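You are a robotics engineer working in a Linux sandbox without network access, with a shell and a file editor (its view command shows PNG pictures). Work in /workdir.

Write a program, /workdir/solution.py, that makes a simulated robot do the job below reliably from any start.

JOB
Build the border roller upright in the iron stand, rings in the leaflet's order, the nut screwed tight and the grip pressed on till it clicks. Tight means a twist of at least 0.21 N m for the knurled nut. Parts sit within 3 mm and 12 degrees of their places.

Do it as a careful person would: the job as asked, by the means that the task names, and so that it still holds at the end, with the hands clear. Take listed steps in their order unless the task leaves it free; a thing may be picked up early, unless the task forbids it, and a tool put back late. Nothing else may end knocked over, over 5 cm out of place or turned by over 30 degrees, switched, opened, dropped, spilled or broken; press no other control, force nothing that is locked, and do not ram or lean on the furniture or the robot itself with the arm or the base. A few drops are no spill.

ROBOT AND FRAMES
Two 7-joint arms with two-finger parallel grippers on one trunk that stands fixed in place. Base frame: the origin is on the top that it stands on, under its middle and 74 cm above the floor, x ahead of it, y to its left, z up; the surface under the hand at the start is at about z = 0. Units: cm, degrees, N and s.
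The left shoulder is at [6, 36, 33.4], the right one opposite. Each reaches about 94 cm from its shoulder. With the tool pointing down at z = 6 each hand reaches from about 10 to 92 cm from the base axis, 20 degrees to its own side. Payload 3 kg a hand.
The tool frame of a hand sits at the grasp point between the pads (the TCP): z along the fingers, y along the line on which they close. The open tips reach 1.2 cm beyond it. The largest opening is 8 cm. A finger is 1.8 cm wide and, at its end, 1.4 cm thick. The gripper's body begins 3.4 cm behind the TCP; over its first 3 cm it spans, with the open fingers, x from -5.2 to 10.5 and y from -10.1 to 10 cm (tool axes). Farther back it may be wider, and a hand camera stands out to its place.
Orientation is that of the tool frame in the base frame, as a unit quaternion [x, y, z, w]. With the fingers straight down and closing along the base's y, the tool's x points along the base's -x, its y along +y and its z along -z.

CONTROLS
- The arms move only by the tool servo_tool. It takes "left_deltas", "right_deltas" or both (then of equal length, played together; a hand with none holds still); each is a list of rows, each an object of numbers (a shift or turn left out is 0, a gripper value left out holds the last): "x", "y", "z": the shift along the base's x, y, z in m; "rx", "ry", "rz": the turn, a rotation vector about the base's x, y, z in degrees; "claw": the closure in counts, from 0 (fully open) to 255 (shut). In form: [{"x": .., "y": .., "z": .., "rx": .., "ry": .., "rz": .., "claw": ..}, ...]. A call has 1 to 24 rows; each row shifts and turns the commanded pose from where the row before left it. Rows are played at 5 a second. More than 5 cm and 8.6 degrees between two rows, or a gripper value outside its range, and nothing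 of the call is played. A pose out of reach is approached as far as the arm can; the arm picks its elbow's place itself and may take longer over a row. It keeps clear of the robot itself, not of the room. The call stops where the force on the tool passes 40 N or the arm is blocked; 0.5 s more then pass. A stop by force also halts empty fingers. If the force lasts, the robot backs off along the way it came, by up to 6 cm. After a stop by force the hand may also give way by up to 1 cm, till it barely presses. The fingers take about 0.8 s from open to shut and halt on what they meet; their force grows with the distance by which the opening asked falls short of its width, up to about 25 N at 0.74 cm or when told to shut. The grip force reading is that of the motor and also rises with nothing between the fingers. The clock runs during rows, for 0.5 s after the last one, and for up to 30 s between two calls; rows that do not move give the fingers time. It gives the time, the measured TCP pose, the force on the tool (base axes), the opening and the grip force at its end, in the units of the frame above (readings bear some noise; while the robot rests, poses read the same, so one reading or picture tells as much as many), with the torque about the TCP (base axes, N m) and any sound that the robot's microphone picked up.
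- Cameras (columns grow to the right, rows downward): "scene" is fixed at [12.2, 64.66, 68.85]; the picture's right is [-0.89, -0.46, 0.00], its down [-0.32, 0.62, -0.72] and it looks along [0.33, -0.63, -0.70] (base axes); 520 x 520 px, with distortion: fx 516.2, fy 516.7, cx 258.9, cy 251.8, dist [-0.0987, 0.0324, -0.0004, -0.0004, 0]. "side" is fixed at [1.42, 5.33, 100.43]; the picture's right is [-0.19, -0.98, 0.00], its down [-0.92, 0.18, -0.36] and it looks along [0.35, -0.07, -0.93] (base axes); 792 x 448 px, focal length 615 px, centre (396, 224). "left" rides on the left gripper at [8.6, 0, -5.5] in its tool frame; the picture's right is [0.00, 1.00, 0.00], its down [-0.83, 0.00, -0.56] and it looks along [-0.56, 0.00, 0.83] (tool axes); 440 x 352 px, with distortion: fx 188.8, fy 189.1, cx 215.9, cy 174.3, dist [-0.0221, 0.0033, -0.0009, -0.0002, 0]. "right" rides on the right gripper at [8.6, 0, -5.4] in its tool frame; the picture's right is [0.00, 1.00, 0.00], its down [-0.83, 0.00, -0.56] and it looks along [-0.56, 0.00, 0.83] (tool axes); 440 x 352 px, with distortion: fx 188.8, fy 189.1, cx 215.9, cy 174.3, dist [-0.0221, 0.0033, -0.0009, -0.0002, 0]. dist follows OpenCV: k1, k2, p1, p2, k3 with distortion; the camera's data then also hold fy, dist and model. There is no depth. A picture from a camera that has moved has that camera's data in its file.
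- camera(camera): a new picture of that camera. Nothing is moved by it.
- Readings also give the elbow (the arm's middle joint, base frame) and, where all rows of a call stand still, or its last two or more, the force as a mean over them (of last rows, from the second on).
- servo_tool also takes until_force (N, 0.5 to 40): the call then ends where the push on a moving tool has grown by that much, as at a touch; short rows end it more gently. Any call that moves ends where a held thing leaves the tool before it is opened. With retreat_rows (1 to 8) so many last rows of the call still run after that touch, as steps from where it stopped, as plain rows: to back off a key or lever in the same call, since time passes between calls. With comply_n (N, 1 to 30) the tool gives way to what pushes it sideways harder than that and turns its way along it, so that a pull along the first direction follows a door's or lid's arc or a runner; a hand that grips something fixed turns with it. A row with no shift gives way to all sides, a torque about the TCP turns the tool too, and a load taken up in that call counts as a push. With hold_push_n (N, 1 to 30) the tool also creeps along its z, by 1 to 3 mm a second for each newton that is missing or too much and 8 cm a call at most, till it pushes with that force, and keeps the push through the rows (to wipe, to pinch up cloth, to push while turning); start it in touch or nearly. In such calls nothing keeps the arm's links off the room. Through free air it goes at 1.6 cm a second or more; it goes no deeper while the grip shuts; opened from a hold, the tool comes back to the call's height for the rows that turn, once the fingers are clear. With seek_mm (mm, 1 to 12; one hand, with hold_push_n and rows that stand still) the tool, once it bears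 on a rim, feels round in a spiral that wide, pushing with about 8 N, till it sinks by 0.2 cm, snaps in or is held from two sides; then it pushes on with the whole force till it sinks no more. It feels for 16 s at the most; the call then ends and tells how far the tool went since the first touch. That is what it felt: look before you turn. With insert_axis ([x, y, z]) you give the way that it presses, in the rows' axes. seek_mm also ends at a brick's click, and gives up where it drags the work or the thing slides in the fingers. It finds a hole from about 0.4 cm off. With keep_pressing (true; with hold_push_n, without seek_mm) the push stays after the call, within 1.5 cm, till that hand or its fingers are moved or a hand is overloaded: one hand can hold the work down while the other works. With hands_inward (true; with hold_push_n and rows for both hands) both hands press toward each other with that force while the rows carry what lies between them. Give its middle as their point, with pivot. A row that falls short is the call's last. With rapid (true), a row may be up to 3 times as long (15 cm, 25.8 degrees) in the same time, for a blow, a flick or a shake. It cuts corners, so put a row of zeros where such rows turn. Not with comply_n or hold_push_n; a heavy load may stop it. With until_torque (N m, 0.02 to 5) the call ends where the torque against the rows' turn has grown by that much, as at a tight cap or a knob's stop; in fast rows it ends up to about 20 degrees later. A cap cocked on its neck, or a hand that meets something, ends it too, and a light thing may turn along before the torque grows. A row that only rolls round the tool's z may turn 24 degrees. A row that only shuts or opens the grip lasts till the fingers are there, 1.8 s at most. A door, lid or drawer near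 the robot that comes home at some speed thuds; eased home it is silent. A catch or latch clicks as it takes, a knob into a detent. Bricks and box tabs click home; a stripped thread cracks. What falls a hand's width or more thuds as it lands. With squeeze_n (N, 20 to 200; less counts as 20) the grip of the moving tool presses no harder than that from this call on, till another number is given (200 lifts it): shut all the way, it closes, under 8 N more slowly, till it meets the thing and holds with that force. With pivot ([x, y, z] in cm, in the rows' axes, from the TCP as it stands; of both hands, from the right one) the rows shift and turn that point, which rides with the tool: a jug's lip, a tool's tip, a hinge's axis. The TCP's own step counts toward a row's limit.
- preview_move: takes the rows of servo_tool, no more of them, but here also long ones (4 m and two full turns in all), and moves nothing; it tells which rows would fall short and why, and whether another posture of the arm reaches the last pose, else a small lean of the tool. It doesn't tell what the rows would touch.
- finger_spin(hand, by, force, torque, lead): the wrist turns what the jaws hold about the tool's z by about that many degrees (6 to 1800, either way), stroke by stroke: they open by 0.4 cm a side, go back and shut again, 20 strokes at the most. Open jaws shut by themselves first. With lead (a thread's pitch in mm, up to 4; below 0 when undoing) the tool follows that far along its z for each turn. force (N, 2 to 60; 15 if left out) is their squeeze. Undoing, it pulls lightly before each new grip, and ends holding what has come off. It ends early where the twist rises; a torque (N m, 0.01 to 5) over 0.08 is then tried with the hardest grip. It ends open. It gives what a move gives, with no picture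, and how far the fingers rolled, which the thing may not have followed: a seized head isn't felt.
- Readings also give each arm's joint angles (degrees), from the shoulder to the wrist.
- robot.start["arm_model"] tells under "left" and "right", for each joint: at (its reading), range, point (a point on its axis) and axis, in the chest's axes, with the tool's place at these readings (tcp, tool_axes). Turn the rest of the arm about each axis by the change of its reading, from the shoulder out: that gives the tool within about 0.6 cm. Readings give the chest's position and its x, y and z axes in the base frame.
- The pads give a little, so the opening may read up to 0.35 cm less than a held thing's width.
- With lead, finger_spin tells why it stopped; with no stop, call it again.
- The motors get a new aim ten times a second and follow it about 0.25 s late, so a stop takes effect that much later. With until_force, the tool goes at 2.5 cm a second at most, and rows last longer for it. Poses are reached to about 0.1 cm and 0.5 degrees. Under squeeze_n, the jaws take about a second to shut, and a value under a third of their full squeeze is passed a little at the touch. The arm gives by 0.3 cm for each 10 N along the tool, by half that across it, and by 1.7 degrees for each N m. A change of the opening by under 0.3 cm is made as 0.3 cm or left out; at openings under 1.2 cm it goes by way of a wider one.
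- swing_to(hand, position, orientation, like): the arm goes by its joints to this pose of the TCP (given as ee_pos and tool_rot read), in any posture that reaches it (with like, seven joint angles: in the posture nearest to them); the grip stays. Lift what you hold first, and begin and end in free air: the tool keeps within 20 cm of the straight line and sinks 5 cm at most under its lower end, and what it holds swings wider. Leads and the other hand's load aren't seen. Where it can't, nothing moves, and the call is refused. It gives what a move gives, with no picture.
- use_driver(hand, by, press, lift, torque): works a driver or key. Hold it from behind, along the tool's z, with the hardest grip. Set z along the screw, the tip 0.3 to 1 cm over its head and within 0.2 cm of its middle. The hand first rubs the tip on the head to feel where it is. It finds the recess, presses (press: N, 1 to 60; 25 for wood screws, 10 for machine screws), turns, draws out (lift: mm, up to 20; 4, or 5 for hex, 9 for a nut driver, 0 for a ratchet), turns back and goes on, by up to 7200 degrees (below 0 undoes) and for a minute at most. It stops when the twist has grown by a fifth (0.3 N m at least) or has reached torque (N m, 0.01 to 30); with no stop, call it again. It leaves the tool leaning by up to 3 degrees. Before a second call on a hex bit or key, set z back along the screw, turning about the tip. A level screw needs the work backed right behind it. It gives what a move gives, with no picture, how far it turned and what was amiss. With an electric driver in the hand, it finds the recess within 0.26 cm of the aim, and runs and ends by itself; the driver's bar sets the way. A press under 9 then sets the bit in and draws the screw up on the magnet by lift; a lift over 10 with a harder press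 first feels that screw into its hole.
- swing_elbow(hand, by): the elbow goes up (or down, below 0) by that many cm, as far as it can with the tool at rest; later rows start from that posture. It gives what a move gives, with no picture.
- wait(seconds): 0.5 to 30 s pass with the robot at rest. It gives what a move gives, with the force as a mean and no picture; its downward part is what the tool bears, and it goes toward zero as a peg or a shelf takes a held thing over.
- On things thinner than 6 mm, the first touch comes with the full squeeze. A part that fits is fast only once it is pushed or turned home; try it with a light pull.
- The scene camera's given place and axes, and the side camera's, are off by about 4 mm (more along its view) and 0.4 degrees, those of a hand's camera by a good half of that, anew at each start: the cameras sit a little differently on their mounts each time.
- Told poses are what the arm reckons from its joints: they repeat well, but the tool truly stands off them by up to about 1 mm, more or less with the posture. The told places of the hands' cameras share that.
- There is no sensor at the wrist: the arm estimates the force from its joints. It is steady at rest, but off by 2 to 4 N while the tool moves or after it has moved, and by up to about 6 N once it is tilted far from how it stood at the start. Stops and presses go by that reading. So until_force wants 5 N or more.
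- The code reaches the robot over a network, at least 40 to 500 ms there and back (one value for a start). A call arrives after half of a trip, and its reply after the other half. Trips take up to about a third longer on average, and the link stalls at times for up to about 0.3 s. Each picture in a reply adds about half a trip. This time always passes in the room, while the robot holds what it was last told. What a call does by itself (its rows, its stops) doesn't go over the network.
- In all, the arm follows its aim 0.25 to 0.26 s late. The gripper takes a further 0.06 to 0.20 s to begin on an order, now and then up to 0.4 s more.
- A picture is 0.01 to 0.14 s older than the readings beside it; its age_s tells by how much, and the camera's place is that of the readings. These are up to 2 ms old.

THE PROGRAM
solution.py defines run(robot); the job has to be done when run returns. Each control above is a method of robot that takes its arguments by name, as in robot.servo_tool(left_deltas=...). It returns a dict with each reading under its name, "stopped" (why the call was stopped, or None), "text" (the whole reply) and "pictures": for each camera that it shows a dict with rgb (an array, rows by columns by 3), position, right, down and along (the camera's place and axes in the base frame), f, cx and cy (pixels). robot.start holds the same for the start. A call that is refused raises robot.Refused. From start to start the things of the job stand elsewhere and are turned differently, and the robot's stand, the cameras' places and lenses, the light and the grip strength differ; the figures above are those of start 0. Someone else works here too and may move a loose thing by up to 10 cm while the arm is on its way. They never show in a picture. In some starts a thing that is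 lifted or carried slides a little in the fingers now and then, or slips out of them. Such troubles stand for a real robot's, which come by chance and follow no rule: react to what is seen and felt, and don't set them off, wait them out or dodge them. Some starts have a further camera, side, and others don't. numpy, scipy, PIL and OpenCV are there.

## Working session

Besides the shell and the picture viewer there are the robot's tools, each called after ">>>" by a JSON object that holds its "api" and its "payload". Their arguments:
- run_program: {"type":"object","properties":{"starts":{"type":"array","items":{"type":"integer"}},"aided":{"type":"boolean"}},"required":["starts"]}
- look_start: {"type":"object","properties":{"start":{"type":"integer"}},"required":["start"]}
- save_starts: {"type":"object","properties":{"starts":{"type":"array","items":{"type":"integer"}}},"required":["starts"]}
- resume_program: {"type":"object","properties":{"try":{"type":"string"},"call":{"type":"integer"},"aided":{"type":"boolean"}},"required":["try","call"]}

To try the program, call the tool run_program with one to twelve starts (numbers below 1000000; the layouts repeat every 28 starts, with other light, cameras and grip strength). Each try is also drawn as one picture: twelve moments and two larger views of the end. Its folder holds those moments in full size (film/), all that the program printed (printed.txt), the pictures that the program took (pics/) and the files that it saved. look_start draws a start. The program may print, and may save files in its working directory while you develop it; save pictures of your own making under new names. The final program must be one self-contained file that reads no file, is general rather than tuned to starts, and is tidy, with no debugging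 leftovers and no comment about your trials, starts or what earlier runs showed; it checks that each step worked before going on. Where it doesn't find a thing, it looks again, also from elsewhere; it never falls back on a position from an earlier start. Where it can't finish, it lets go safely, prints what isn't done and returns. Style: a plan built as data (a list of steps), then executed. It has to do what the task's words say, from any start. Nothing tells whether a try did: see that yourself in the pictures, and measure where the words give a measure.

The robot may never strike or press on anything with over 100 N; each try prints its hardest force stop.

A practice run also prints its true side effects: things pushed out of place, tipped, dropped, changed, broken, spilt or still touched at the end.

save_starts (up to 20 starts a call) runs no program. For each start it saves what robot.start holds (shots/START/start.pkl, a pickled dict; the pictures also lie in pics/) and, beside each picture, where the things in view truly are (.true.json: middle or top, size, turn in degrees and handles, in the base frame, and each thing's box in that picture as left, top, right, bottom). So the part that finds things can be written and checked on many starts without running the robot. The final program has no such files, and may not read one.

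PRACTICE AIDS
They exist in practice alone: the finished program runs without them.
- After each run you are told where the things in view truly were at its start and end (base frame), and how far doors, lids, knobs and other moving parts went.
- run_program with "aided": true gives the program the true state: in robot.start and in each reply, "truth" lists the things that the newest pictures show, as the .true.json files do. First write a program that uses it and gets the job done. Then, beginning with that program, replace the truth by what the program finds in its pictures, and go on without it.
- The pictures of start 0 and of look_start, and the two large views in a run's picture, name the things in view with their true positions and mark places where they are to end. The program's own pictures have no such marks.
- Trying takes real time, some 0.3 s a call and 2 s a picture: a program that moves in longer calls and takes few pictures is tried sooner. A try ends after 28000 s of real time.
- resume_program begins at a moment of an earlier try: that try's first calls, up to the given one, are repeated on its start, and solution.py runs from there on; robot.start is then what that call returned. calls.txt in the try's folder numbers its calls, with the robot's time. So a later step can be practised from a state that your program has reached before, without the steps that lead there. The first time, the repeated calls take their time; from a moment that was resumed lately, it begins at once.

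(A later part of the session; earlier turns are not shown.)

```bash
cd /workdir && cat src/20_motion.py
```

```text
# ---------------------------------------------------------------- motion

class Arm:
    """Kinematics of one arm and a body of balls, for many postures at once."""

    def __init__(self, hand, start):
        model = start["arm_model"][hand]
        chest = Pose(np.array(start["chest position"], float), np.array(start["chest axes"], float).T)
        self.hand = hand
        self.points = chest.apply(model["point"])
        self.axes = unit(np.array(model["axis"]) @ chest.rot.T)
        self.zero = np.array(model["at"], float)
        self.limits = np.array(model["range"], float)
        self.tool = Pose(chest.apply(model["tcp"]), chest.rot @ np.array(model["tool_axes"]).T)
        self.cross = np.cross(np.eye(3), self.axes[:, None])
        self.shoulder = self.points[0]
        balls = self._link_balls()
        self.links = np.array([link for link, _, _ in balls])
        self.balls = np.array([[*centre, radius] for _, centre, radius in balls])

    def _link_balls(self):
        """(joint that moves it, centre, radius); the left arm is the right one's mirror image."""
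        mirror = -SIDE[self.hand]
        _, across, upper, hinge, fore, bend, down = self.axes * mirror
        shoulder, elbow, wrist = self.points[[0, 3, 4]]
        head = self.points[6] - 10.7 * down
        return ([(0, shoulder - 12 * Z, 6.5), (0, shoulder - 18 * Z, 6.5), (0, shoulder - 7 * Z - 3 * across, 6.5)]
                + [(0, shoulder + k * across, 6.0) for k in (-7.5, 0, 7.5)]
                + [(1, shoulder + k * upper, 6.5) for k in (11, 20)]
                + [(2, elbow + k * hinge, 6.0) for k in (-6, 0, 6)]
                + [(3, wrist - k * fore, 6.3) for k in (32, 27, 22)]
                + [(4, wrist - k * fore + side * bend, radius)
                   for k, side, radius in ((18, 5, 5.0), (12, 8, 3.8), (6, 8.5, 4.0), (0, 7.5, 5.2))]
                + [(5, wrist + 2 * bend, 5.2), (5, wrist, 5.2), (5, (wrist + head) / 2 + 2 * down, 5.0)]
                + [(5, head + k * down, 5.0) for k in (-3.5, 2)])

    def hand_balls(self, opening):
        """Balls in the tool frame: the gripper's body and camera, and the fingers."""
        body = ([(0, y, -5.6, 2.2) for y in np.linspace(-8, 8, 7)] + [(0, y, -8.6, 3.0) for y in np.linspace(-7.3, 7.3, 5)]
                + [(-3.3, 0, -6.2, 2.2), (-3.3, 0, -8.6, 2.2), (8.8, 0, -6.1, 2.1), (5.6, 0, -8.0, 1.6),
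                   (0, 0, -13.5, 4.8), (0, 6.5 * SIDE[self.hand], -12.4, 2.6)])
        fingers = [(0, side * (opening / 2 + out), z, radius)
                   for side in (-1, 1) for out, z, radius in ((0.7, 0.2, 1.05), (1.4, -1.9, 1.3))]
        return np.array(body, float), np.array(fingers, float)

    def chain(self, joints):
        """Rotation and shift of every link from where it stood at the start."""
        angle = np.radians(joints - self.zero)[..., None, None]
        local = np.eye(3) + np.sin(angle) * self.cross + (1 - np.cos(angle)) * (self.cross @ self.cross)
        slide = self.points - (local @ self.points[..., None])[..., 0]
        rots, shifts = local.copy(), slide.copy()
        for i in range(1, 7):
            rots[..., i, :, :] = rots[..., i - 1, :, :] @ local[..., i, :, :]
            shifts[..., i, :] = shifts[..., i - 1, :] + (rots[..., i - 1, :, :] @ slide[..., i, :, None])[..., 0]
        return rots, shifts

    def link_balls(self, joints):
        rots, shifts = self.chain(joints)
        return (rots[..., self.links, :, :] @ self.balls[:, :3, None])[..., 0] + shifts[..., self.links, :]

    def follow(self, joints, places, rots):
        """Postures along paths (path, step, ...), as the servo takes them: by the least motion of the joints.

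        Also gives how far each step is missed, in cm, with the joints kept a little short of their stops."""
        joints = np.broadcast_to(joints, (len(places), 7)).astype(float)
        low = np.minimum(self.limits[:, 0] + 2.5, joints)
        high = np.maximum(self.limits[:, 1] - 2.5, joints)
        postures, misses = [], []
        for step in range(places.shape[1]):
            for last in (False, False, True):
                link_rot, link_shift = self.chain(joints)
                tcp = link_rot[:, 6] @ self.tool.pos + link_shift[:, 6]
                twist = rots[:, step] @ (link_rot[:, 6] @ self.tool.rot).transpose(0, 2, 1)
                spin = (twist[:, [2, 0, 1], [1, 2, 0]] - twist[:, [1, 2, 0], [2, 0, 1]]) / 2
                error = np.hstack([(places[:, step] - tcp) / 100, spin])
                if last:
                    break
                axes = (link_rot @ self.axes[..., None])[..., 0]
                levers = tcp[:, None] - (link_rot @ self.points[..., None])[..., 0] - link_shift
                jacobian = np.concatenate([np.cross(axes, levers) / 100, axes], axis=2)
                gram = jacobian.transpose(0, 2, 1) @ jacobian + 2e-5 * np.eye(6)
                change = np.degrees(jacobian @ np.linalg.solve(gram, error[..., None]))[..., 0]
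                change /= np.maximum(1, np.abs(change).max(axis=1, keepdims=True) / 15)
                joints = np.clip(joints + change, low, high)
            postures.append(joints)
            misses.append(100 * np.linalg.norm(error[:, :3], axis=1) + 10 * (3 - np.einsum("nii->n", twist)).clip(0) ** 0.5)
        return np.stack(postures, 1), np.stack(misses, 1)


class Room:
    """What the arms have to keep clear of. Things are upright cylinders: rows of x, y, radius, top."""

    def __init__(self, arms):
        self.frame = [(0, 0, 4.6, 9), (4.4, 0, 3.6, 11.7), (-1.5, 0, 3.0, 130)]
        for arm in arms.values():
            x, y, _ = arm.shoulder
            self.frame += [(x, y, 7.5, 14), (x - 8, y, 10.5, 8)]
        self.things = lambda: []
        self.board = None
        self.leaflet = None

    @staticmethod
    def distance_to(cylinders, points):
        cylinders = np.array(cylinders, np.float32)
        points = points.astype(np.float32)[..., None, :]
        out = np.hypot(points[..., 0] - cylinders[:, 0], points[..., 1] - cylinders[:, 1]) - cylinders[:, 2]
        over = points[..., 2] - cylinders[:, 3]
        return (np.hypot(out.clip(0), over.clip(0)) + np.maximum(out, over).clip(None, 0)).min(axis=-1)

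    def distance(self, points, things):
        """From each point to the nearest thing but the table."""
        near = self.distance_to(self.frame + things, points)
        if self.leaflet is not None:
            across, up, front = np.moveaxis(self.leaflet.inverse().apply(points), -1, 0)
            outside = np.stack([front, np.abs(across) - LEAFLET_WIDTH / 2, up - LEAFLET_HEIGHT / 2])
            sheet = np.where(outside.max(axis=0) > 0, np.linalg.norm(outside.clip(0), axis=0), outside.max(axis=0))
            wall = 13 - (points - self.leaflet.pos) @ np.cross(Z, self.leaflet.rot[:, 0])
            near = np.minimum(near, np.minimum(sheet, wall))
        if self.board is not None:
            inside = BOARD_LENGTH / 2 + 6 - np.abs(points[..., 1] - self.board[1])
            near = np.minimum(near, np.maximum(inside, points[..., 2] - 9))
        return near


def sweep(start, goal, shares, extra_turns=0):
    """Rotations that lie the given shares of the way from start to goal, turning about the vertical and tipping evenly."""
    quat = Rotation.from_matrix(goal @ start.T).as_quat()
    yaw = wrap(2 * np.degrees(np.arctan2(quat[2], quat[3])))
    tip = turn_vector(turn(-Z * yaw) @ goal @ start.T)
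    yaw -= 360 * np.sign(yaw) * extra_turns
    shares = np.asarray(shares, float)[..., None]
    return turn(Z * yaw * shares) @ turn(tip * shares) @ start


def straight(start, goal, step=4.0, turn_step=8.0):
    """Places and rotations after each row of a straight move."""
    twist = turn_vector(goal.rot @ start.rot.T)
    count = int(np.ceil(max(np.linalg.norm(goal.pos - start.pos) / step, np.linalg.norm(twist) / turn_step, 1)))
    shares = np.arange(1, count + 1)[:, None] / count
    return start.pos + shares * (goal.pos - start.pos), turn(shares * twist) @ start.rot


class Body:
    """The robot: its readings, and moves that are checked against the room before they are made."""
    ROOMY = 4.0

    def __init__(self, robot):
        self.robot = robot
        self.state = dict(robot.start)
        self.arms = {hand: Arm(hand, robot.start) for hand in HANDS}
        self.room = Room(self.arms)
        self.load = {hand: np.zeros((0, 4)) for hand in HANDS}
        self.random = np.random.default_rng(0)
        self.sounds = []

    def call(self, control, **arguments):
        try:
            reply = getattr(self.robot, control)(**arguments)
        except self.robot.Refused as refusal:
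            raise Failed(f"{control} was refused: {refusal}") from refusal
        self.state.update(reply)
        self.sounds += [line for line in reply["text"].splitlines() if line.startswith("heard")]
        return reply

    def pose(self, hand):
        return Pose(np.array(self.state[hand + "_ee_pos"], float), Rotation.from_quat(self.state[hand + "_tool_rot"]).as_matrix())

    def joints(self, hand):
        return np.array(self.state[hand + "_joint angles"], float)

    def opening(self, hand):
        return self.state[hand + "_width"]

    def park_pose(self, hand):
        return Pose(np.array([40.0, 46.0 * SIDE[hand], 36.0]), tool_rotation())

    def parked_joints(self, hand):
        return np.array([-16.2, -36.2, 0.0, 148.7, 0.0, 67.5, -16.2])

    # ---- looking ahead

    def all_balls(self, hand, joints, pose):
        arm = self.arms[hand]
        carried = np.vstack([*arm.hand_balls(8.0), self.load[hand]])
        return np.vstack([arm.link_balls(joints), pose.apply(carried[:, :3])]), np.r_[arm.balls[:, 3], carried[:, 3]]

    def clearance(self, hand, postures, places, rots, opening, load=None, things=None, other_parked=False):
        """The least gap between the arm and anything else at each step. The fingers' gaps count three times."""
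        arm, other = self.arms[hand], OTHER[hand]
        things = self.room.things() if things is None else things
        body, fingers = arm.hand_balls(opening)
        carried = np.vstack([body, fingers, self.load[hand] if load is None else load])
        links = arm.link_balls(postures)
        moving = arm.links >= 3
        centres = np.concatenate([links[..., moving, :], places[..., None, :] + carried[:, :3] @ rots.swapaxes(-1, -2)], axis=-2)
        radii = np.r_[arm.balls[moving, 3], carried[:, 3]]
        fine = np.arange(len(radii)) >= moving.sum() + len(body)
        gaps = (self.room.distance(centres, things) - radii) * np.where(fine, 3, 1)
        gaps = np.minimum(gaps, np.where(fine, np.inf, centres[..., 2] - radii - BOARD_TOP + 1))
        foreign = (self.all_balls(other, self.parked_joints(other), self.park_pose(other)) if other_parked
                   else self.all_balls(other, self.joints(other), self.pose(other)))
        outer = np.r_[arm.links[moving] >= 5, np.ones(len(carried), bool)]
        inner = arm.links <= 1
        return np.minimum.reduce([gaps.min(axis=-1), ball_gap(centres, radii, *foreign),
                                  ball_gap(centres[..., outer, :], radii[outer], links[..., inner, :], arm.balls[inner, 3])])

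    def rate(self, hand, sequences, opening, **surroundings):
        """The least clearance on each sequence of poses, reached from the parked posture; below 0 where it can't be."""
        arm, origin = self.arms[hand], self.park_pose(hand)
        best = np.full(len(sequences), -9.0)
        lead = np.linspace(0, 1, 19)[1:]
        for extra_turns in (0, 1):
            chosen = [i for i, poses in enumerate(sequences) if best[i] <= -9 and
                      (not extra_turns or np.linalg.norm(turn_vector(poses[0].rot @ origin.rot.T)) > 100)]
            if not chosen:
                break
            places = np.array([np.vstack([origin.pos + lead[:, None] ** [1, 1, 2] * (sequences[i][0].pos - origin.pos)]
                                         + [pose.pos for pose in sequences[i]]) for i in chosen])
            rots = np.array([np.concatenate([sweep(origin.rot, sequences[i][0].rot, lead, extra_turns),
                                             [pose.rot for pose in sequences[i]]]) for i in chosen])
            postures, misses = arm.follow(self.parked_joints(hand), places, rots)
            tail = slice(len(lead), None)
            gaps = self.clearance(hand, postures[:, tail], places[:, tail], rots[:, tail], opening, other_parked=True, **surroundings)
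            spare = np.minimum(postures - arm.limits[:, 0], arm.limits[:, 1] - postures)[:, tail].min(axis=-1)
            gaps = np.minimum(gaps, (spare - 2.5) / 1.5).min(axis=1)
            best[chosen] = np.where(misses[:, tail].max(axis=1) < 0.4, gaps.clip(-8), -9)
        return best

    def route(self, hand, goal, count=48):
        """The best of many three-legged ways to the goal, as places and rotations; None if none is free."""
        arm, start = self.arms[hand], self.pose(hand)
        ends = np.array([start.pos, goal.pos])
        corners = np.repeat(ends[None], count, axis=0)
        heights = self.random.uniform(ends[:, 2].min(), max(42.0, ends[:, 2].max() + 4), (count, 1))
        corners[..., 2] = np.maximum(corners[..., 2], heights)
        outward = unit((ends - arm.shoulder) * [1, 1, 0])
        reach = np.linalg.norm((ends - arm.shoulder)[:, :2], axis=1)
        drift = outward * (48 - reach)[:, None] * self.random.uniform(0, 1.1, (count, 2, 1))
        drift += self.random.normal(0, 7, (count, 2, 3)) * [1, 1, 0.3]
        corners += drift * self.random.choice([0, 0.3, 1], (count, 2, 1))
        turned = np.sort(self.random.choice([0, 0, 0.25, 0.75, 1, 1], (count, 2)), axis=1)
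        turned[::2] = 0, 1
        corners[0], turned[0] = ends[0] + np.outer([0.25, 0.75], ends[1] - ends[0]), (0.25, 0.75)
        knots, marks = [0, 9, 31, 40], np.arange(1, 41)
        blend = np.array([np.interp(marks, knots, row) for row in np.eye(4)]).T
        places = blend @ np.concatenate([np.broadcast_to(ends[0], (count, 1, 3)), corners, np.broadcast_to(ends[1], (count, 1, 3))], 1)
        shares = np.c_[np.zeros(count), turned, np.ones(count)] @ blend.T
        rots = sweep(start.rot, goal.rot, shares)
        if np.linalg.norm(turn_vector(goal.rot @ start.rot.T)) > 70:
            places, rots = np.vstack([places, places]), np.vstack([rots, sweep(start.rot, goal.rot, shares, 1)])
        postures, misses = arm.follow(self.joints(hand), places, rots)
        reached = misses.max(axis=1) < 0.6
        if not reached.any():
            return None
        postures, places, rots = postures[reached], places[reached], rots[reached]
        opening = self.opening(hand)
        gaps = self.clearance(hand, postures, places, rots, opening)
        here = self.clearance(hand, self.joints(hand), start.pos, start.rot, opening)
        cost = (((self.ROOMY - gaps).clip(0) ** 2).sum(axis=1) + np.linalg.norm(np.diff(places, axis=1), axis=2).sum(axis=1) / 8
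                + np.abs(np.diff(postures, axis=1)).sum(axis=(1, 2)) / 80 + np.abs(postures[:, -1, [2, 6]]).sum(axis=1) / 60)
        cost[gaps.min(axis=1) < min(0.5, here - 0.3)] = np.inf
        best = cost.argmin()
        return (places[best], rots[best]) if np.isfinite(cost[best]) else None

    # ---- moving

    def play(self, hand, places, rots, rest=1, **options):
        """Takes the tool through the poses. Gives why it was stopped, or None."""
        start = self.pose(hand)
        shifts = np.diff(np.vstack([start.pos, places]), axis=0) / 100
        twists = turn_vector(rots @ np.concatenate([[start.rot], rots[:-1]]).transpose(0, 2, 1))
        rows = [dict(zip(("x", "y", "z", "rx", "ry", "rz"), map(float, row))) for row in np.hstack([shifts, twists])]
        rows += [{"x": 0.0}] * rest
        for first in range(0, len(rows), 24):
            reply = self.call("servo_tool", **{hand + "_deltas": rows[first:first + 24]}, **options)
            if reply["stopped"]:
                return reply["stopped"]
        return None

    def line(self, hand, *goals, step=3.0):
        """Goes straight from goal to goal, through free air."""
        legs = [straight(start, goal, step) for start, goal in zip((self.pose(hand), *goals), goals)]
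        stop = self.play(hand, *(np.vstack(both) for both in zip(*legs)), rest=2)
        if stop or np.linalg.norm(self.pose(hand).pos - goals[-1].pos) > 1.0:
            raise Failed(f"the {hand} hand fell short on its way ({stop})")

    def feel(self, hand, goal, step=0.3, force=6.0):
        """Goes slowly toward the goal and stops at a touch. Gives the way that is left."""
        self.play(hand, *straight(self.pose(hand), goal, step), until_force=force)
        return np.linalg.norm(goal.pos - self.pose(hand).pos)

    def press_down(self, hand, force, rows=5, **options):
        self.call("servo_tool", **{hand + "_deltas": [{"x": 0.0}] * rows}, hold_push_n=force, insert_axis=[0, 0, -1], **options)

    def settle(self, hand, goal, within=0.06):
        """Works off what friction leaves of a move through free air."""
        for _ in range(4):
            pose = self.pose(hand)
            if np.linalg.norm(goal.pos - pose.pos) < within and np.linalg.norm(turn_vector(goal.rot @ pose.rot.T)) < 0.4:
                return
            self.play(hand, *straight(pose, Pose((pose.pos + 2 * goal.pos) / 3, sweep(pose.rot, goal.rot, 2 / 3))), rest=0)

    def travel(self, hand, goal, by_way_of_parking=True):
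        """Goes to the goal on a free way, with the other arm parked."""
        if by_way_of_parking:
            self.park(OTHER[hand])
        way = self.route(hand, goal) or self.route(hand, goal, 240)
        if way is None and by_way_of_parking:
            self.park(hand)
            return self.travel(hand, goal, False)
        if way is None:
            raise Failed(f"no free way for the {hand} hand")
        poses, kept = [Pose(*pair) for pair in zip(*way)], [self.pose(hand)]
        for pose, following in zip(poses, poses[1:]):
            if len(straight(kept[-1], following)[0]) > 1:
                kept.append(pose)
        self.line(hand, *kept[1:], goal, step=4.0)

    def park(self, hand):
        goal = self.park_pose(hand)
        if np.linalg.norm(self.pose(hand).pos - goal.pos) > 1 or np.linalg.norm(turn_vector(goal.rot @ self.pose(hand).rot.T)) > 5:
            self.travel(hand, goal, False)
        if np.abs(self.joints(hand) - self.parked_joints(hand)).max() > 10:
            self.call("swing_to", hand=hand, position=goal.pos.tolist(), like=self.parked_joints(hand).tolist(),
                      orientation=Rotation.from_matrix(goal.rot).as_quat().tolist())

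    def set_opening(self, hand, opening):
        claw = int(round(np.clip(255 * (1 - opening / 8), 0, 255)))
        self.call("servo_tool", **{hand + "_deltas": [{"claw": claw}, {"x": 0.0}]})
        return self.opening(hand)


def ball_gap(centres, radii, other_centres, other_radii):
    squares = ((centres ** 2).sum(axis=-1)[..., None] + (other_centres ** 2).sum(axis=-1)[..., None, :]
               - 2 * centres @ other_centres.swapaxes(-1, -2))
    return (np.sqrt(squares.clip(0)) - radii[:, None] - other_radii).min(axis=(-1, -2))
```

```bash
cd /workdir && cat src/30_sight.py
```

```text
# ---------------------------------------------------------------- sight

def sample(image, pixels):
    """The image at pixel places of any leading shape."""
    flat = pixels.reshape(-1, 2).astype(np.float32)
    rows = np.resize(flat, (len(flat) // 1000 + 1, 1000, 2))
    values = cv2.remap(image, rows, None, cv2.INTER_LINEAR, borderMode=cv2.BORDER_REPLICATE)
    return values.reshape(rows.shape[0] * 1000, -1)[:len(flat)].reshape(pixels.shape[:-1] + image.shape[2:])


def edge_tensor(rgb, zoom=1):
    """Products xx, xy, yy of the colour gradient per pixel, relative to the brightness round about."""
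    red, green, blue = np.moveaxis(cv2.GaussianBlur(rgb.astype(np.float32), (0, 0), 0.7), -1, 0)
    grey = (red + green + blue) / 3
    layers = cv2.resize(np.dstack([grey, red - green, green - blue]), None, fx=zoom, fy=zoom, interpolation=cv2.INTER_CUBIC)
    level = cv2.resize(cv2.GaussianBlur(grey, (0, 0), 8) + 30, None, fx=zoom, fy=zoom)
    dx, dy = (cv2.Sobel(layers, cv2.CV_32F, *order, scale=zoom / 8) for order in ((1, 0), (0, 1)))
    return np.dstack([(dx * dx).sum(axis=2), (dx * dy).sum(axis=2), (dy * dy).sum(axis=2)]) / level[..., None] ** 2


def edge_strength(tensor, normal):
    """The gradient across an edge with that normal, less the gradient along it."""
    xx, xy, yy = np.moveaxis(tensor, -1, 0)
    across = (xx * normal[..., 0] ** 2 + 2 * xy * normal[..., 0] * normal[..., 1] + yy * normal[..., 1] ** 2).clip(0)
    return (np.sqrt(across) - np.sqrt((xx + yy - across).clip(0))).clip(0)


def credit(strength):
    return strength / (strength + 0.025)


class View:
    """A picture with its camera. mount corrects the camera's told place; what the gripper hides is masked."""
    ZOOM = 2

    def __init__(self, picture, mount, tool, opening, white=np.ones(3)):
        left, _, right = np.linalg.svd(np.array([picture[axis] for axis in ("right", "down", "along")], float).T)
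        self.told = Pose(np.array(picture["position"], float), left @ right)
        self.camera = self.told @ mount
        self.rgb = np.ascontiguousarray(picture["rgb"])
        self.focal = np.array([picture["f"], picture.get("fy", picture["f"])], float)
        self.centre = np.array([picture["cx"], picture["cy"]], float) - 0.5
        self.distortion = picture.get("dist", [0.0] * 5)
        self.tensor = edge_tensor(self.rgb, self.ZOOM)
        self.tool, self.white = tool, white
        self.free = np.pad(np.ones(np.array(self.rgb.shape[:2]) - 6, np.uint8), 3)
        for corners in gripper_outline(opening):
            self.cover(tool.apply(corners))

    def cover(self, corners):
        """Masks what a convex thing with these corners hides."""
        cv2.fillConvexPoly(self.free, cv2.convexHull(self.project(corners).round().astype(np.int32)), 0)

    def project(self, points):
        local = (points - self.camera.pos) @ self.camera.rot
        x, y = np.moveaxis((local[..., :2] / local[..., 2:].clip(0.01)).clip(-2, 2), -1, 0)
        k1, k2, p1, p2, k3 = self.distortion
        square = x * x + y * y
        gain = 1 + square * (k1 + square * (k2 + square * k3))
        bent = [x * gain + 2 * p1 * x * y + p2 * (square + 2 * x * x), y * gain + p1 * (square + 2 * y * y) + 2 * p2 * x * y]
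        return np.stack(bent, -1) * self.focal + self.centre

    def shows(self, pixels):
        return sample(self.free, pixels) > 0

    def trace(self, points, tangents):
        """Where edge samples lie in the picture, and their normals there."""
        pixels = self.project(points)
        return pixels, unit(self.project(points + 0.05 * tangents) - pixels)[..., ::-1] * [1, -1]

    def strength(self, pixels, normals):
        return edge_strength(sample(self.tensor, (pixels + 0.5) * self.ZOOM - 0.5), normals)

    def colours(self, points):
        pixels = self.project(points)
        return sample(self.rgb, pixels)[self.shows(pixels)].astype(float)

    def flatten(self, points):
        """The picture laid over a grid of points, and where it has something to show."""
        pixels = self.project(points)
        return sample(self.rgb, pixels), self.shows(pixels)

    def edges(self, shape, pose):
        """Points and tangents, in the shape's frame, of the edges that this camera would see."""
        eye = pose.inverse().apply(self.camera.pos)
        points, tangents = visible_edges(shape, eye, 2.5 / self.focal[0])
        seen = self.shows(self.project(pose.apply(points)))
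        return points[seen], tangents[seen]


def gripper_outline(opening):
    """Corners of convex pieces, in the tool frame, that cover the gripper as its own camera sees it."""
    def slab(z, depth, inner, outer):
        return [(x, y, z) for x in (-depth, depth) for y in (inner, outer)]
    pieces = [slab(-3.6, 3.0, -9, 9) + slab(-6.0, 3.0, -9, 9)]
    for side in (-1, 1):
        tip, neck, root = (slab(z, depth, side * (opening / 2 + inner), side * (opening / 2 + outer))
                           for z, depth, inner, outer in ((1.3, 1.0, -0.1, 1.5), (-0.9, 1.1, -0.1, 2.1), (-3.6, 1.3, 0.9, 3.9)))
        pieces += [tip + neck, neck + root]
    return pieces


def visible_edges(shape, eye, fineness):
    """Samples along the creases and outlines of a shape that an eye, given in the shape's frame, can see."""
    points, tangents = (np.vstack(both) for both in zip(*(edge for solid in shape for edge in solid.edges(eye, fineness))))
    rays = points[:, None] + unit(eye - points)[:, None] * np.geomspace(0.06, 16, 36)[:, None]
    hidden = np.zeros(len(points), bool)
    for solid in shape:
        hidden |= solid.holds(rays).any(axis=1)
    return points[~hidden], tangents[~hidden]


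def agreement(shape, poses, views, reference=None):
    """For each pose, how well the shape's edges lie on edges in the views: 0 to 1."""
    reference = reference or poses[len(poses) // 2]
    places, rots = np.array([pose.pos for pose in poses]), np.array([pose.rot.T for pose in poses])
    total, count = np.zeros(len(poses)), 0
    for view in views:
        points, tangents = view.edges(shape, reference)
        if len(points):
            pixels, normals = view.trace(points @ rots + places[:, None], tangents @ rots)
            total += np.where(view.shows(pixels), credit(view.strength(pixels, normals)), 0.1).sum(axis=1)
            count += len(points)
    return total / max(count, 20)


def edge_offsets(view, points, tangents, reach):
    """For each edge sample: its normal, the way in pixels to the likeliest edge nearby, and the trust in it."""
    pixels, normals = view.trace(points, tangents)
    steps = np.arange(-reach - 0.5, reach + 0.51, 0.5)
    profile = view.strength(pixels[:, None] + steps[:, None] * normals[:, None], normals[:, None])
    before, here, after = profile[:, :-2], profile[:, 1:-1], profile[:, 2:]
    merit = np.where((here > before) & (here >= after), credit(here / 2) * np.exp(-(steps[1:-1] / reach) ** 2), 0)
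    pick = np.arange(len(points)), merit.argmax(axis=1)
    fraction = (after - before)[pick] / (2 * (2 * here - before - after)[pick] + 1e-9)
    trust = np.where(merit[pick] > 0, credit(here[pick]) ** 2, 0)
    return normals, steps[1:-1][pick[1]] + 0.5 * fraction.clip(-0.5, 0.5), trust


def fit(shape, guess, views, shift, twist, axes=np.eye(3), reach=5.0, mount_slack=None, girth=0.0):
    """The pose near the guess that lays the shape's edges on those in the views.

    shift and twist tell how far the guess may be off along and about the axes. With mount_slack (cm, degrees)
    the views' common camera mount is fitted too, and the views are corrected. Light and blur make things look
    a little stouter or slimmer, so the shape's girth is fitted as well, lest that pass for nearness."""
    slack = np.r_[np.broadcast_to(shift, 3), np.broadcast_to(twist, 3), np.repeat(mount_slack or (0, 0), 3), girth] + 1e-6
    change, pose, cameras = np.zeros(13), guess, [view.camera for view in views]
    for window in np.geomspace(reach, 1.5, 7):
        rows, misses, weights = [np.zeros((0, 13))], [], []
        for view in views:
            points, tangents = view.edges(shape, pose)
            if len(points) < 5:
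                continue
            outward = (points * [1, 1, 0]) @ pose.rot.T
            points = pose.apply(points) + change[12] * outward
            normals, offsets, trust = edge_offsets(view, points, tangents @ pose.rot.T, window)
            local = (points - view.camera.pos) @ view.camera.rot
            pull = np.c_[normals, -(normals * local[:, :2]).sum(axis=1) / local[:, 2]] * view.focal[0] / local[:, 2:]
            push = pull @ view.camera.rot.T
            rows.append(np.hstack([push @ axes, np.radians(np.cross(points - pose.pos, push)) @ axes,
                                   -pull, -np.radians(np.cross(local, pull)), (push * outward).sum(axis=1, keepdims=True)]))
            misses.append(offsets)
            weights.append(trust * 4 / max(1, len(points) / 40))
        if not misses:
            break
        rows, misses, weights, step = np.vstack(rows), np.hstack(misses), np.hstack(weights), np.zeros(13)
        for _ in range(4):
            weighted = rows.T * weights / (1 + ((misses - rows @ step) / (0.35 * window)) ** 2)
            step = np.linalg.solve(weighted @ rows + np.diag(slack ** -2), weighted @ misses - change / slack ** 2)
        change += step
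        pose = Pose(guess.pos + axes @ change[:3], turn(axes @ change[3:6]) @ guess.rot)
        for view, camera in zip(views, cameras):
            view.camera = camera @ Pose(change[6:9], turn(change[9:12]))
    return pose


def grid(*ranges):
    """All combinations of the ranges' values, one to a row."""
    return np.stack(np.meshgrid(*ranges, indexing="ij"), -1).reshape(-1, len(ranges))


def span(half, step):
    return step * np.arange(-round(half / step), round(half / step) + 1)


def best_of(shape, guess, views, shifts=(np.zeros(3),), twists=(np.zeros(3),)):
    """The guess, shifted and turned by whichever of the given amounts agrees best with the views."""
    found = []
    for rot in turn(twists) @ guess.rot:
        poses = [Pose(guess.pos + shift, rot) for shift in shifts]
        scores = agreement(shape, poses, views, Pose(guess.pos, rot))
        found.append((scores.max(), poses[scores.argmax()]))
    return max(found, key=lambda entry: entry[0])[1]
```

```bash
cd /workdir && cat src/35_find.py
```

```text
# ---------------------------------------------------------------- finding the parts

TINTS = {"red": (0.85, -0.22), "yellow": (0.22, -1.1), "green": (-0.52, -0.41), "blue": (-0.33, 0.39), "purple": (0.38, 0.48),
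         "board": (0.15, -0.31), "grey": (0.0, 0.0), "pale wood": (0.1, -0.25), "dark wood": (0.33, -0.48), "brass": (0.22, -0.8)}
RING_COLOURS = ("red", "yellow", "green", "blue", "purple")
SCAN_YAWS = {"ring": range(0, 90, 22), "flange": [0], "spacer": [0], "nut": [0], "stand": range(0, 90, 4),
             "grip": range(0, 360, 10), "spindle": range(0, 360, 3)}
LEAST_SCORE = {"ring": 0.58, "flange": 0.52, "spacer": 0.52, "nut": 0.5, "stand": 0.5, "grip": 0.4, "spindle": 0.48}
GIRTH_SLACK = 0.015


def kind_of(name):
    return "ring" if name in RING_COLOURS else name


@dataclass(eq=False)
class Part:
    """name is the kind, or the colour of a ring."""
    kind: str
    name: str
    pose: Pose
    score: float = 0.0

    @property
    def shape(self):
        return SHAPES[self.kind]

    @property
    def middle(self):
        return self.pose.apply(Z * self.shape[-1].high / 2)

    def balls(self):
        """Centres, in the part's frame, and radii of balls that roughly fill it."""
        if self.kind in DISCS:
            return np.array([(0, 0, self.shape[0].high / 2, self.shape[0].size)])
        return np.array([(0, 0, z, 1.4) for z in np.arange(1, self.shape[-1].high, 2.0)])

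    def overlaps(self, other):
        mine, theirs = (part.pose.apply(part.balls()[:, :3])[:, :2] for part in (self, other))
        return np.linalg.norm(mine[:, None] - theirs, axis=2).min() < 0.7 * (self.balls()[0, 3] + other.balls()[0, 3])

    def cylinders(self):
        """Upright cylinders that cover it, as the room takes them."""
        if self.kind == "stand":
            corners = self.pose.apply(grid([-3, 3], [-3, 3], [PLATE_TOP]))
            return [(x, y, 3.3, z) for x, y, z in corners] + [(*self.pose.pos[:2], 3.3, self.pose.pos[2] + BOSS_TOP)]
        rise = self.shape[0].high / 2 + self.shape[0].size * np.sin(np.radians(self.pose.tilt)) if self.kind in DISCS else 1.4
        return [(x, y, ball[3], z + rise) for ball, (x, y, z) in zip(self.balls(), self.pose.apply(self.balls()[:, :3]))]


def resting(kind, middle, yaw, ground=BOARD_TOP):
    """The pose of a part that lies with its middle over that point."""
    if kind not in ("spindle", "grip"):
        return upright([*middle[:2], ground], yaw)
    rot = turn(Z * yaw) @ turn(Y * 90)
    height = 1.6 if kind == "spindle" else 1.3
    return Pose(np.array([*middle[:2], ground + height]) - rot[:, 2] * SHAPES[kind][-1].high / 2, rot)


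def scan(view, kind, low, high, keep, step=0.2):
    """The places between two corners where a part seen from above best matches the view: (score, middle, yaw)."""
    height = {"spindle": 2.5, "grip": 1.8}.get(kind, 1.4)
    rim = int(np.ceil(max(SHAPES[kind][-1].high / 2, 1.5 * SHAPES[kind][0].size) / step)) + 2
    xs, ys = (np.arange(a - rim * step, b + rim * step, step) for a, b in zip(low, high))
    image, shown = view.flatten(grid(xs, ys, [height]).reshape(len(xs), len(ys), 3))
    tensor, shown = edge_tensor(image), ndimage.binary_erosion(shown, iterations=2)
    ways = np.arange(0, 180, 15)
    maps = [(200 * np.where(shown, credit(edge_strength(tensor, (turn(Z * way) @ X)[1::-1])), 0.1)).astype(np.uint16) for way in ways]
    rows, columns = len(xs) - 2 * rim, len(ys) - 2 * rim
    pose = resting(kind, np.zeros(2), 0)
    points, tangents = visible_edges(SHAPES[kind], pose.inverse().apply(500 * Z), 0.0005)
    chosen = np.flatnonzero((np.abs(pose.apply(points)[:, 2] - height) < 1.2) & (np.abs(tangents @ pose.rot[2]) < 0.5))
    chosen = chosen[::len(chosen) // 70 + 1]
    best, best_yaw = np.zeros((rows, columns), np.uint16), np.zeros((rows, columns), np.int16)
    for yaw in SCAN_YAWS[kind]:
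        pose = resting(kind, np.zeros(2), yaw)
        cells = (pose.apply(points[chosen])[:, :2] / step).round().astype(int) + rim
        bins = np.round((heading(pose.rot @ tangents[chosen].T) + 90) / 15).astype(int) % len(ways)
        total = np.zeros_like(best)
        for (i, j), way in zip(cells, bins):
            total += maps[way][i:i + rows, j:j + columns]
        best_yaw[total > best] = yaw
        best = np.maximum(best, total)
    peaks = np.argwhere((best == cv2.dilate(best, np.ones((13, 13), np.uint8))) & (best > 0.3 * 200 * len(chosen)))
    found = [(best[i, j] / 200 / len(chosen), np.array([xs[i + rim], ys[j + rim]]), best_yaw[i, j]) for i, j in peaks]
    return sorted(found, key=lambda entry: -entry[0])[:keep]


def tint(colours, white=np.ones(3)):
    """Logarithms of red over green and of blue over green."""
    logs = np.log((np.asarray(colours, float) + 8) / white)
    return logs[..., ::2] - logs[..., 1:2]


def patches(kind):
    """Where a part's own colours show: points in its frame, the tints that they may have, and the tolerance."""
    def along(low, high):
        return np.outer(np.linspace(low, high, 12), Z)

    def face(radius):
        return turn(np.outer(np.arange(0, 360, 30), Z)) @ (radius * X) + SHAPES[kind][0].high * Z

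    if kind == "spindle":
        return [(along(9, 17), ["grey"], 0.3), (along(0.5, 6.5), ["dark wood"], 0.22)]
    if kind == "grip":
        return [(along(2.7, 5.1), ["dark wood"], 0.22), (grid([-0.55, 0.55], [-0.55, 0.55], [0.4, 0.9, 1.4]), ["brass"], 0.5)]
    return [{"stand": (face(4.5), ["grey"], 0.25), "ring": (face(1.6), RING_COLOURS, 0.5), "flange": (face(1.55), ["grey"], 0.22),
             "spacer": (face(1.35), ["pale wood"], 0.25), "nut": (face(1.0), ["brass"], 0.5)}[kind]]


def colour_match(kind, pose, view):
    """How like the part's colours those at the pose are, 0 to 1, and the part's name; None if too little shows."""
    likeness, name = 1.0, kind
    for points, tints, slack in patches(kind):
        colours = view.colours(pose.apply(points))
        if len(colours) < 7:
            return None
        colour = np.median(colours, axis=0)
        miss, nearest = min((np.linalg.norm(tint(colour, view.white) - TINTS[name]), name) for name in tints)
        glaring = np.median(colour) > 235 and kind != "ring"
        likeness *= max(0.9 * glaring, 1 / (1 + (miss / slack) ** 4))
        name = nearest if kind == "ring" else kind
    return likeness, name


def judge(kind, pose, views):
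    """The part at that pose, scored by its edges and its colours in the two best views."""
    matches = [(view, colour_match(kind, pose, view)) for view in views]
    entries = sorted(((agreement(SHAPES[kind], [pose], [view])[0] * match[0], match[1]) for view, match in matches if match))[-2:]
    return Part(kind, entries[-1][1], pose, np.mean([score for score, _ in entries])) if entries else Part(kind, kind, pose)


def pivoted_fit(shape, guess, height, views, shift, twist, axes=np.eye(3), reach=4.0, shifts=None, twists=None):
    """A fit that turns the shape about the point at that height on its axis, after a search if one is given."""
    shape, pose = [solid.raised(-height) for solid in shape], guess.backed(-height)
    if shifts is not None:
        pose = best_of(shape, pose, views, shifts @ axes.T, (np.zeros((1, 3)) if twists is None else twists) @ axes.T)
    return fit(shape, pose, views, shift, twist, axes, reach, girth=GIRTH_SLACK).backed(height)


def fit_lying(kind, guess, views, slack=0.5):
    """The pose of a loose part, from a rough guess."""
    shape = SHAPES[kind]
    if kind == "stand":
        return fit(shape, guess, views, (slack, slack, 0.05), (0, 0, 5))
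    if kind not in DISCS:
        axes = np.array([unit(np.cross(guess.axis, Z)), unit(guess.axis * [1, 1, 0]), Z]).T
        return pivoted_fit(shape, guess, shape[-1].high / 2, views, (slack, slack, 0.2), (2, 3 * (kind == "spindle"), 6), axes)
    pose = fit(shape, guess, views, (slack, slack, 0.2), (6, 6, 0), reach=4, girth=GIRTH_SLACK)
    if kind == "ring":
        pose = best_of(shape, pose, views, twists=np.outer(span(42, 6), pose.axis))
        pose = fit(shape, pose, views, 0.1, (3, 3, 6), reach=2, girth=GIRTH_SLACK)
    return pose


def detect(views, wanted, low, high, ground, known=()):
    """The best-matching parts between two corners, no more of each name than wanted, apart from the known ones.

    ground gives the height of the surface at a point, or None where no part can lie."""
    candidates = []
    for kind in sorted({kind_of(name) for name in wanted}):
        count = sum(kind_of(name) == kind for name in wanted)
        spots = [(*spot, view) for view in views for spot in scan(view, kind, low, high, count + 9)]
        guesses = [(judge(kind, resting(kind, middle, yaw, ground(middle)), [view]), view)
                   for _, middle, yaw, view in spots if ground(middle) is not None]
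        tried = []
        for guess, view in sorted(guesses, key=lambda entry: -entry[0].score):
            if len(tried) < count + 6 and all(np.linalg.norm(guess.middle - other) > 1.5 for other in tried):
                tried.append(guess.middle)
                pose = fit_lying(kind, guess.pose, [view])
                scores = [judge(kind, pose, [other]).score for other in views]
                good = [other for other, score in zip(views, scores) if score >= 0.6 * max(scores)]
                candidates.append(judge(kind, fit_lying(kind, pose, good, 0.2), views))
    found, missing = [], list(wanted)
    for part in sorted(candidates, key=lambda part: LEAST_SCORE[part.kind] - part.score):
        if part.name in missing and part.score > LEAST_SCORE[part.kind] and not any(part.overlaps(other) for other in [*known, *found]):
            missing.remove(part.name)
            found.append(part)
    detect.candidates = candidates
    return found


def find_board(views, near):
    """The board, which lies under the given point with its length across the robot's front."""
    shape, pose = SHAPES["board"], upright([*near[:2], BOARD_TOP])
    pose = best_of(shape, pose, views, np.outer(span(12, 0.25), X), np.outer(span(5, 0.5), Z))
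    pose = best_of(shape, pose, views, np.outer(span(30, 0.25), pose.rot[:, 1]))
    return fit(shape, pose, views, (0.5, 0.5, 0), (0, 0, 1))


def find_leaflet(views, board):
    """The sheet that leans behind the board, with x to the reader's right and y up the page."""
    rot = board.rot @ turn(-90 * Z) @ turn(X * (90 - LEAFLET_LEAN))
    foot = board.apply([BOARD_DEPTH / 2 + 4, 0, LEAFLET_LEDGE - BOARD_TOP])
    shape, guess = SHAPES["leaflet"], Pose(foot + rot[:, 1] * LEAFLET_HEIGHT / 2, rot)
    pose = best_of(shape, guess, views, grid(span(4, 0.3), span(16, 0.3), [0]), np.outer(span(3, 1), Z))
    return fit(shape, pose, views, (0.5, 0.5, 0.2), (0.5, 0.5, 2))


def read_order(view, sheet):
    """The rings' colours in the order of the leaflet's steps 4 to 8, and how far the next best reading lags behind."""
    costs = []
    for step in range(3, 8):
        corner = np.array([-10.05 + 10.05 * (step % 4), 11.75 - 8.75 * (step // 4), 0])
        tints = []
        for offset in ([-1.05, -0.9, 0], [-5.05, -5.45, 0]):
            paper = view.colours(sheet.apply(corner + offset + grid(span(2, 0.2), span(1.2, 0.2), [0])))
            ring = view.colours(sheet.apply(corner + offset + grid(span(0.9, 0.1), span(0.6, 0.1), [0])))
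            if len(ring) < 200:
                return None, 0.0
            shades = tint(ring, np.median(paper[paper.sum(axis=1) >= np.percentile(paper.sum(axis=1), 60)], axis=0) + 8)
            tints.append(shades[np.argsort(np.linalg.norm(shades, axis=1))[-len(ring) // 4:]].mean(axis=0))
        costs.append([1 - unit(np.mean(tints, axis=0)) @ unit(TINTS[colour]) for colour in RING_COLOURS])
    readings = sorted((np.array(costs)[range(5), order].sum(), order) for order in permutations(range(5)))
    return [RING_COLOURS[i] for i in readings[0][1]], readings[1][0] - 2 * readings[0][0]


def fit_held(kind, expected, view):
    """Where a part sits in the hand, and the fit's score. It may have slid or swung between the pads."""
    shape, tool = SHAPES[kind], view.tool
    guess, height = tool @ expected, float(expected.inverse().pos[2].clip(0, SHAPES[kind][-1].high))
    search = {"shifts": grid(span(1.2, 0.15), [0], span(0.9, 0.15)), "twists": np.outer(span(24, 4 if kind == "spindle" else 6), Y)}
    poses = [pivoted_fit(shape, guess, height, [view], (0.15, 0.04, 0.12), (0.7, 3, 0.7), tool.rot, **extra) for extra in ({}, search)]
    scores = [agreement(shape, [pose], [view])[0] for pose in poses]
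    pose = poses[int(scores[1] > scores[0] + 0.03)]
    if kind == "ring":
        turned = best_of(shape, pose, [view], twists=np.outer(span(42, 3), pose.axis))
        gain = np.diff(agreement(shape, [pose], [view]).tolist() + agreement(shape, [turned], [view]).tolist())
        pose = turned if gain > 0.02 else pose
    return tool.inverse() @ pose, max(scores)


def tower_shape(layers):
    """The spindle from its collar up, with the parts on it, which are given as (name, height over its foot)."""
    threaded = [replace(solid, bore=0.0).raised(height) for name, height in layers for solid in SHAPES[kind_of(name)]]
    return [*SHAPES["spindle"][2:], *threaded]


def fit_tower(layers, guess, views, slack=0.15):
    """The standing spindle's pose, taken mostly from its upper end, and the fit's score."""
    shape = tower_shape(layers)
    shifts = grid(span(slack * 2, 0.1), span(slack * 2, 0.1), [0])
    pose = pivoted_fit(shape, guess, SPINDLE_LENGTH - 1, views, (slack, slack, 0.04), (0.3, 0.3, 1), reach=3, shifts=shifts)
    return pose, agreement(shape, [pose], views)[0]


def height_on_spindle(name, spindle, lowest, view):
    """How high over the spindle's foot a threaded part sits, and the match's score."""
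    kind = kind_of(name)
    shape = [replace(solid, bore=0.0) for solid in SHAPES[kind]]
    found = []
    for height in np.arange(lowest - 0.6, SPINDLE_LENGTH + 0.3, 0.3):
        match = colour_match(kind, spindle.backed(-height), view)
        if match and match[1] == name and match[0] > 0.3:
            pose = fit(shape, spindle.backed(-height), [view], (0.06, 0.06, 0.2), (1, 1, 0), reach=2.5)
            found.append((agreement(shape, [pose], [view])[0] * match[0], pose.pos[2] - spindle.pos[2]))
    return max(found, default=(0.0, lowest))[::-1]
```

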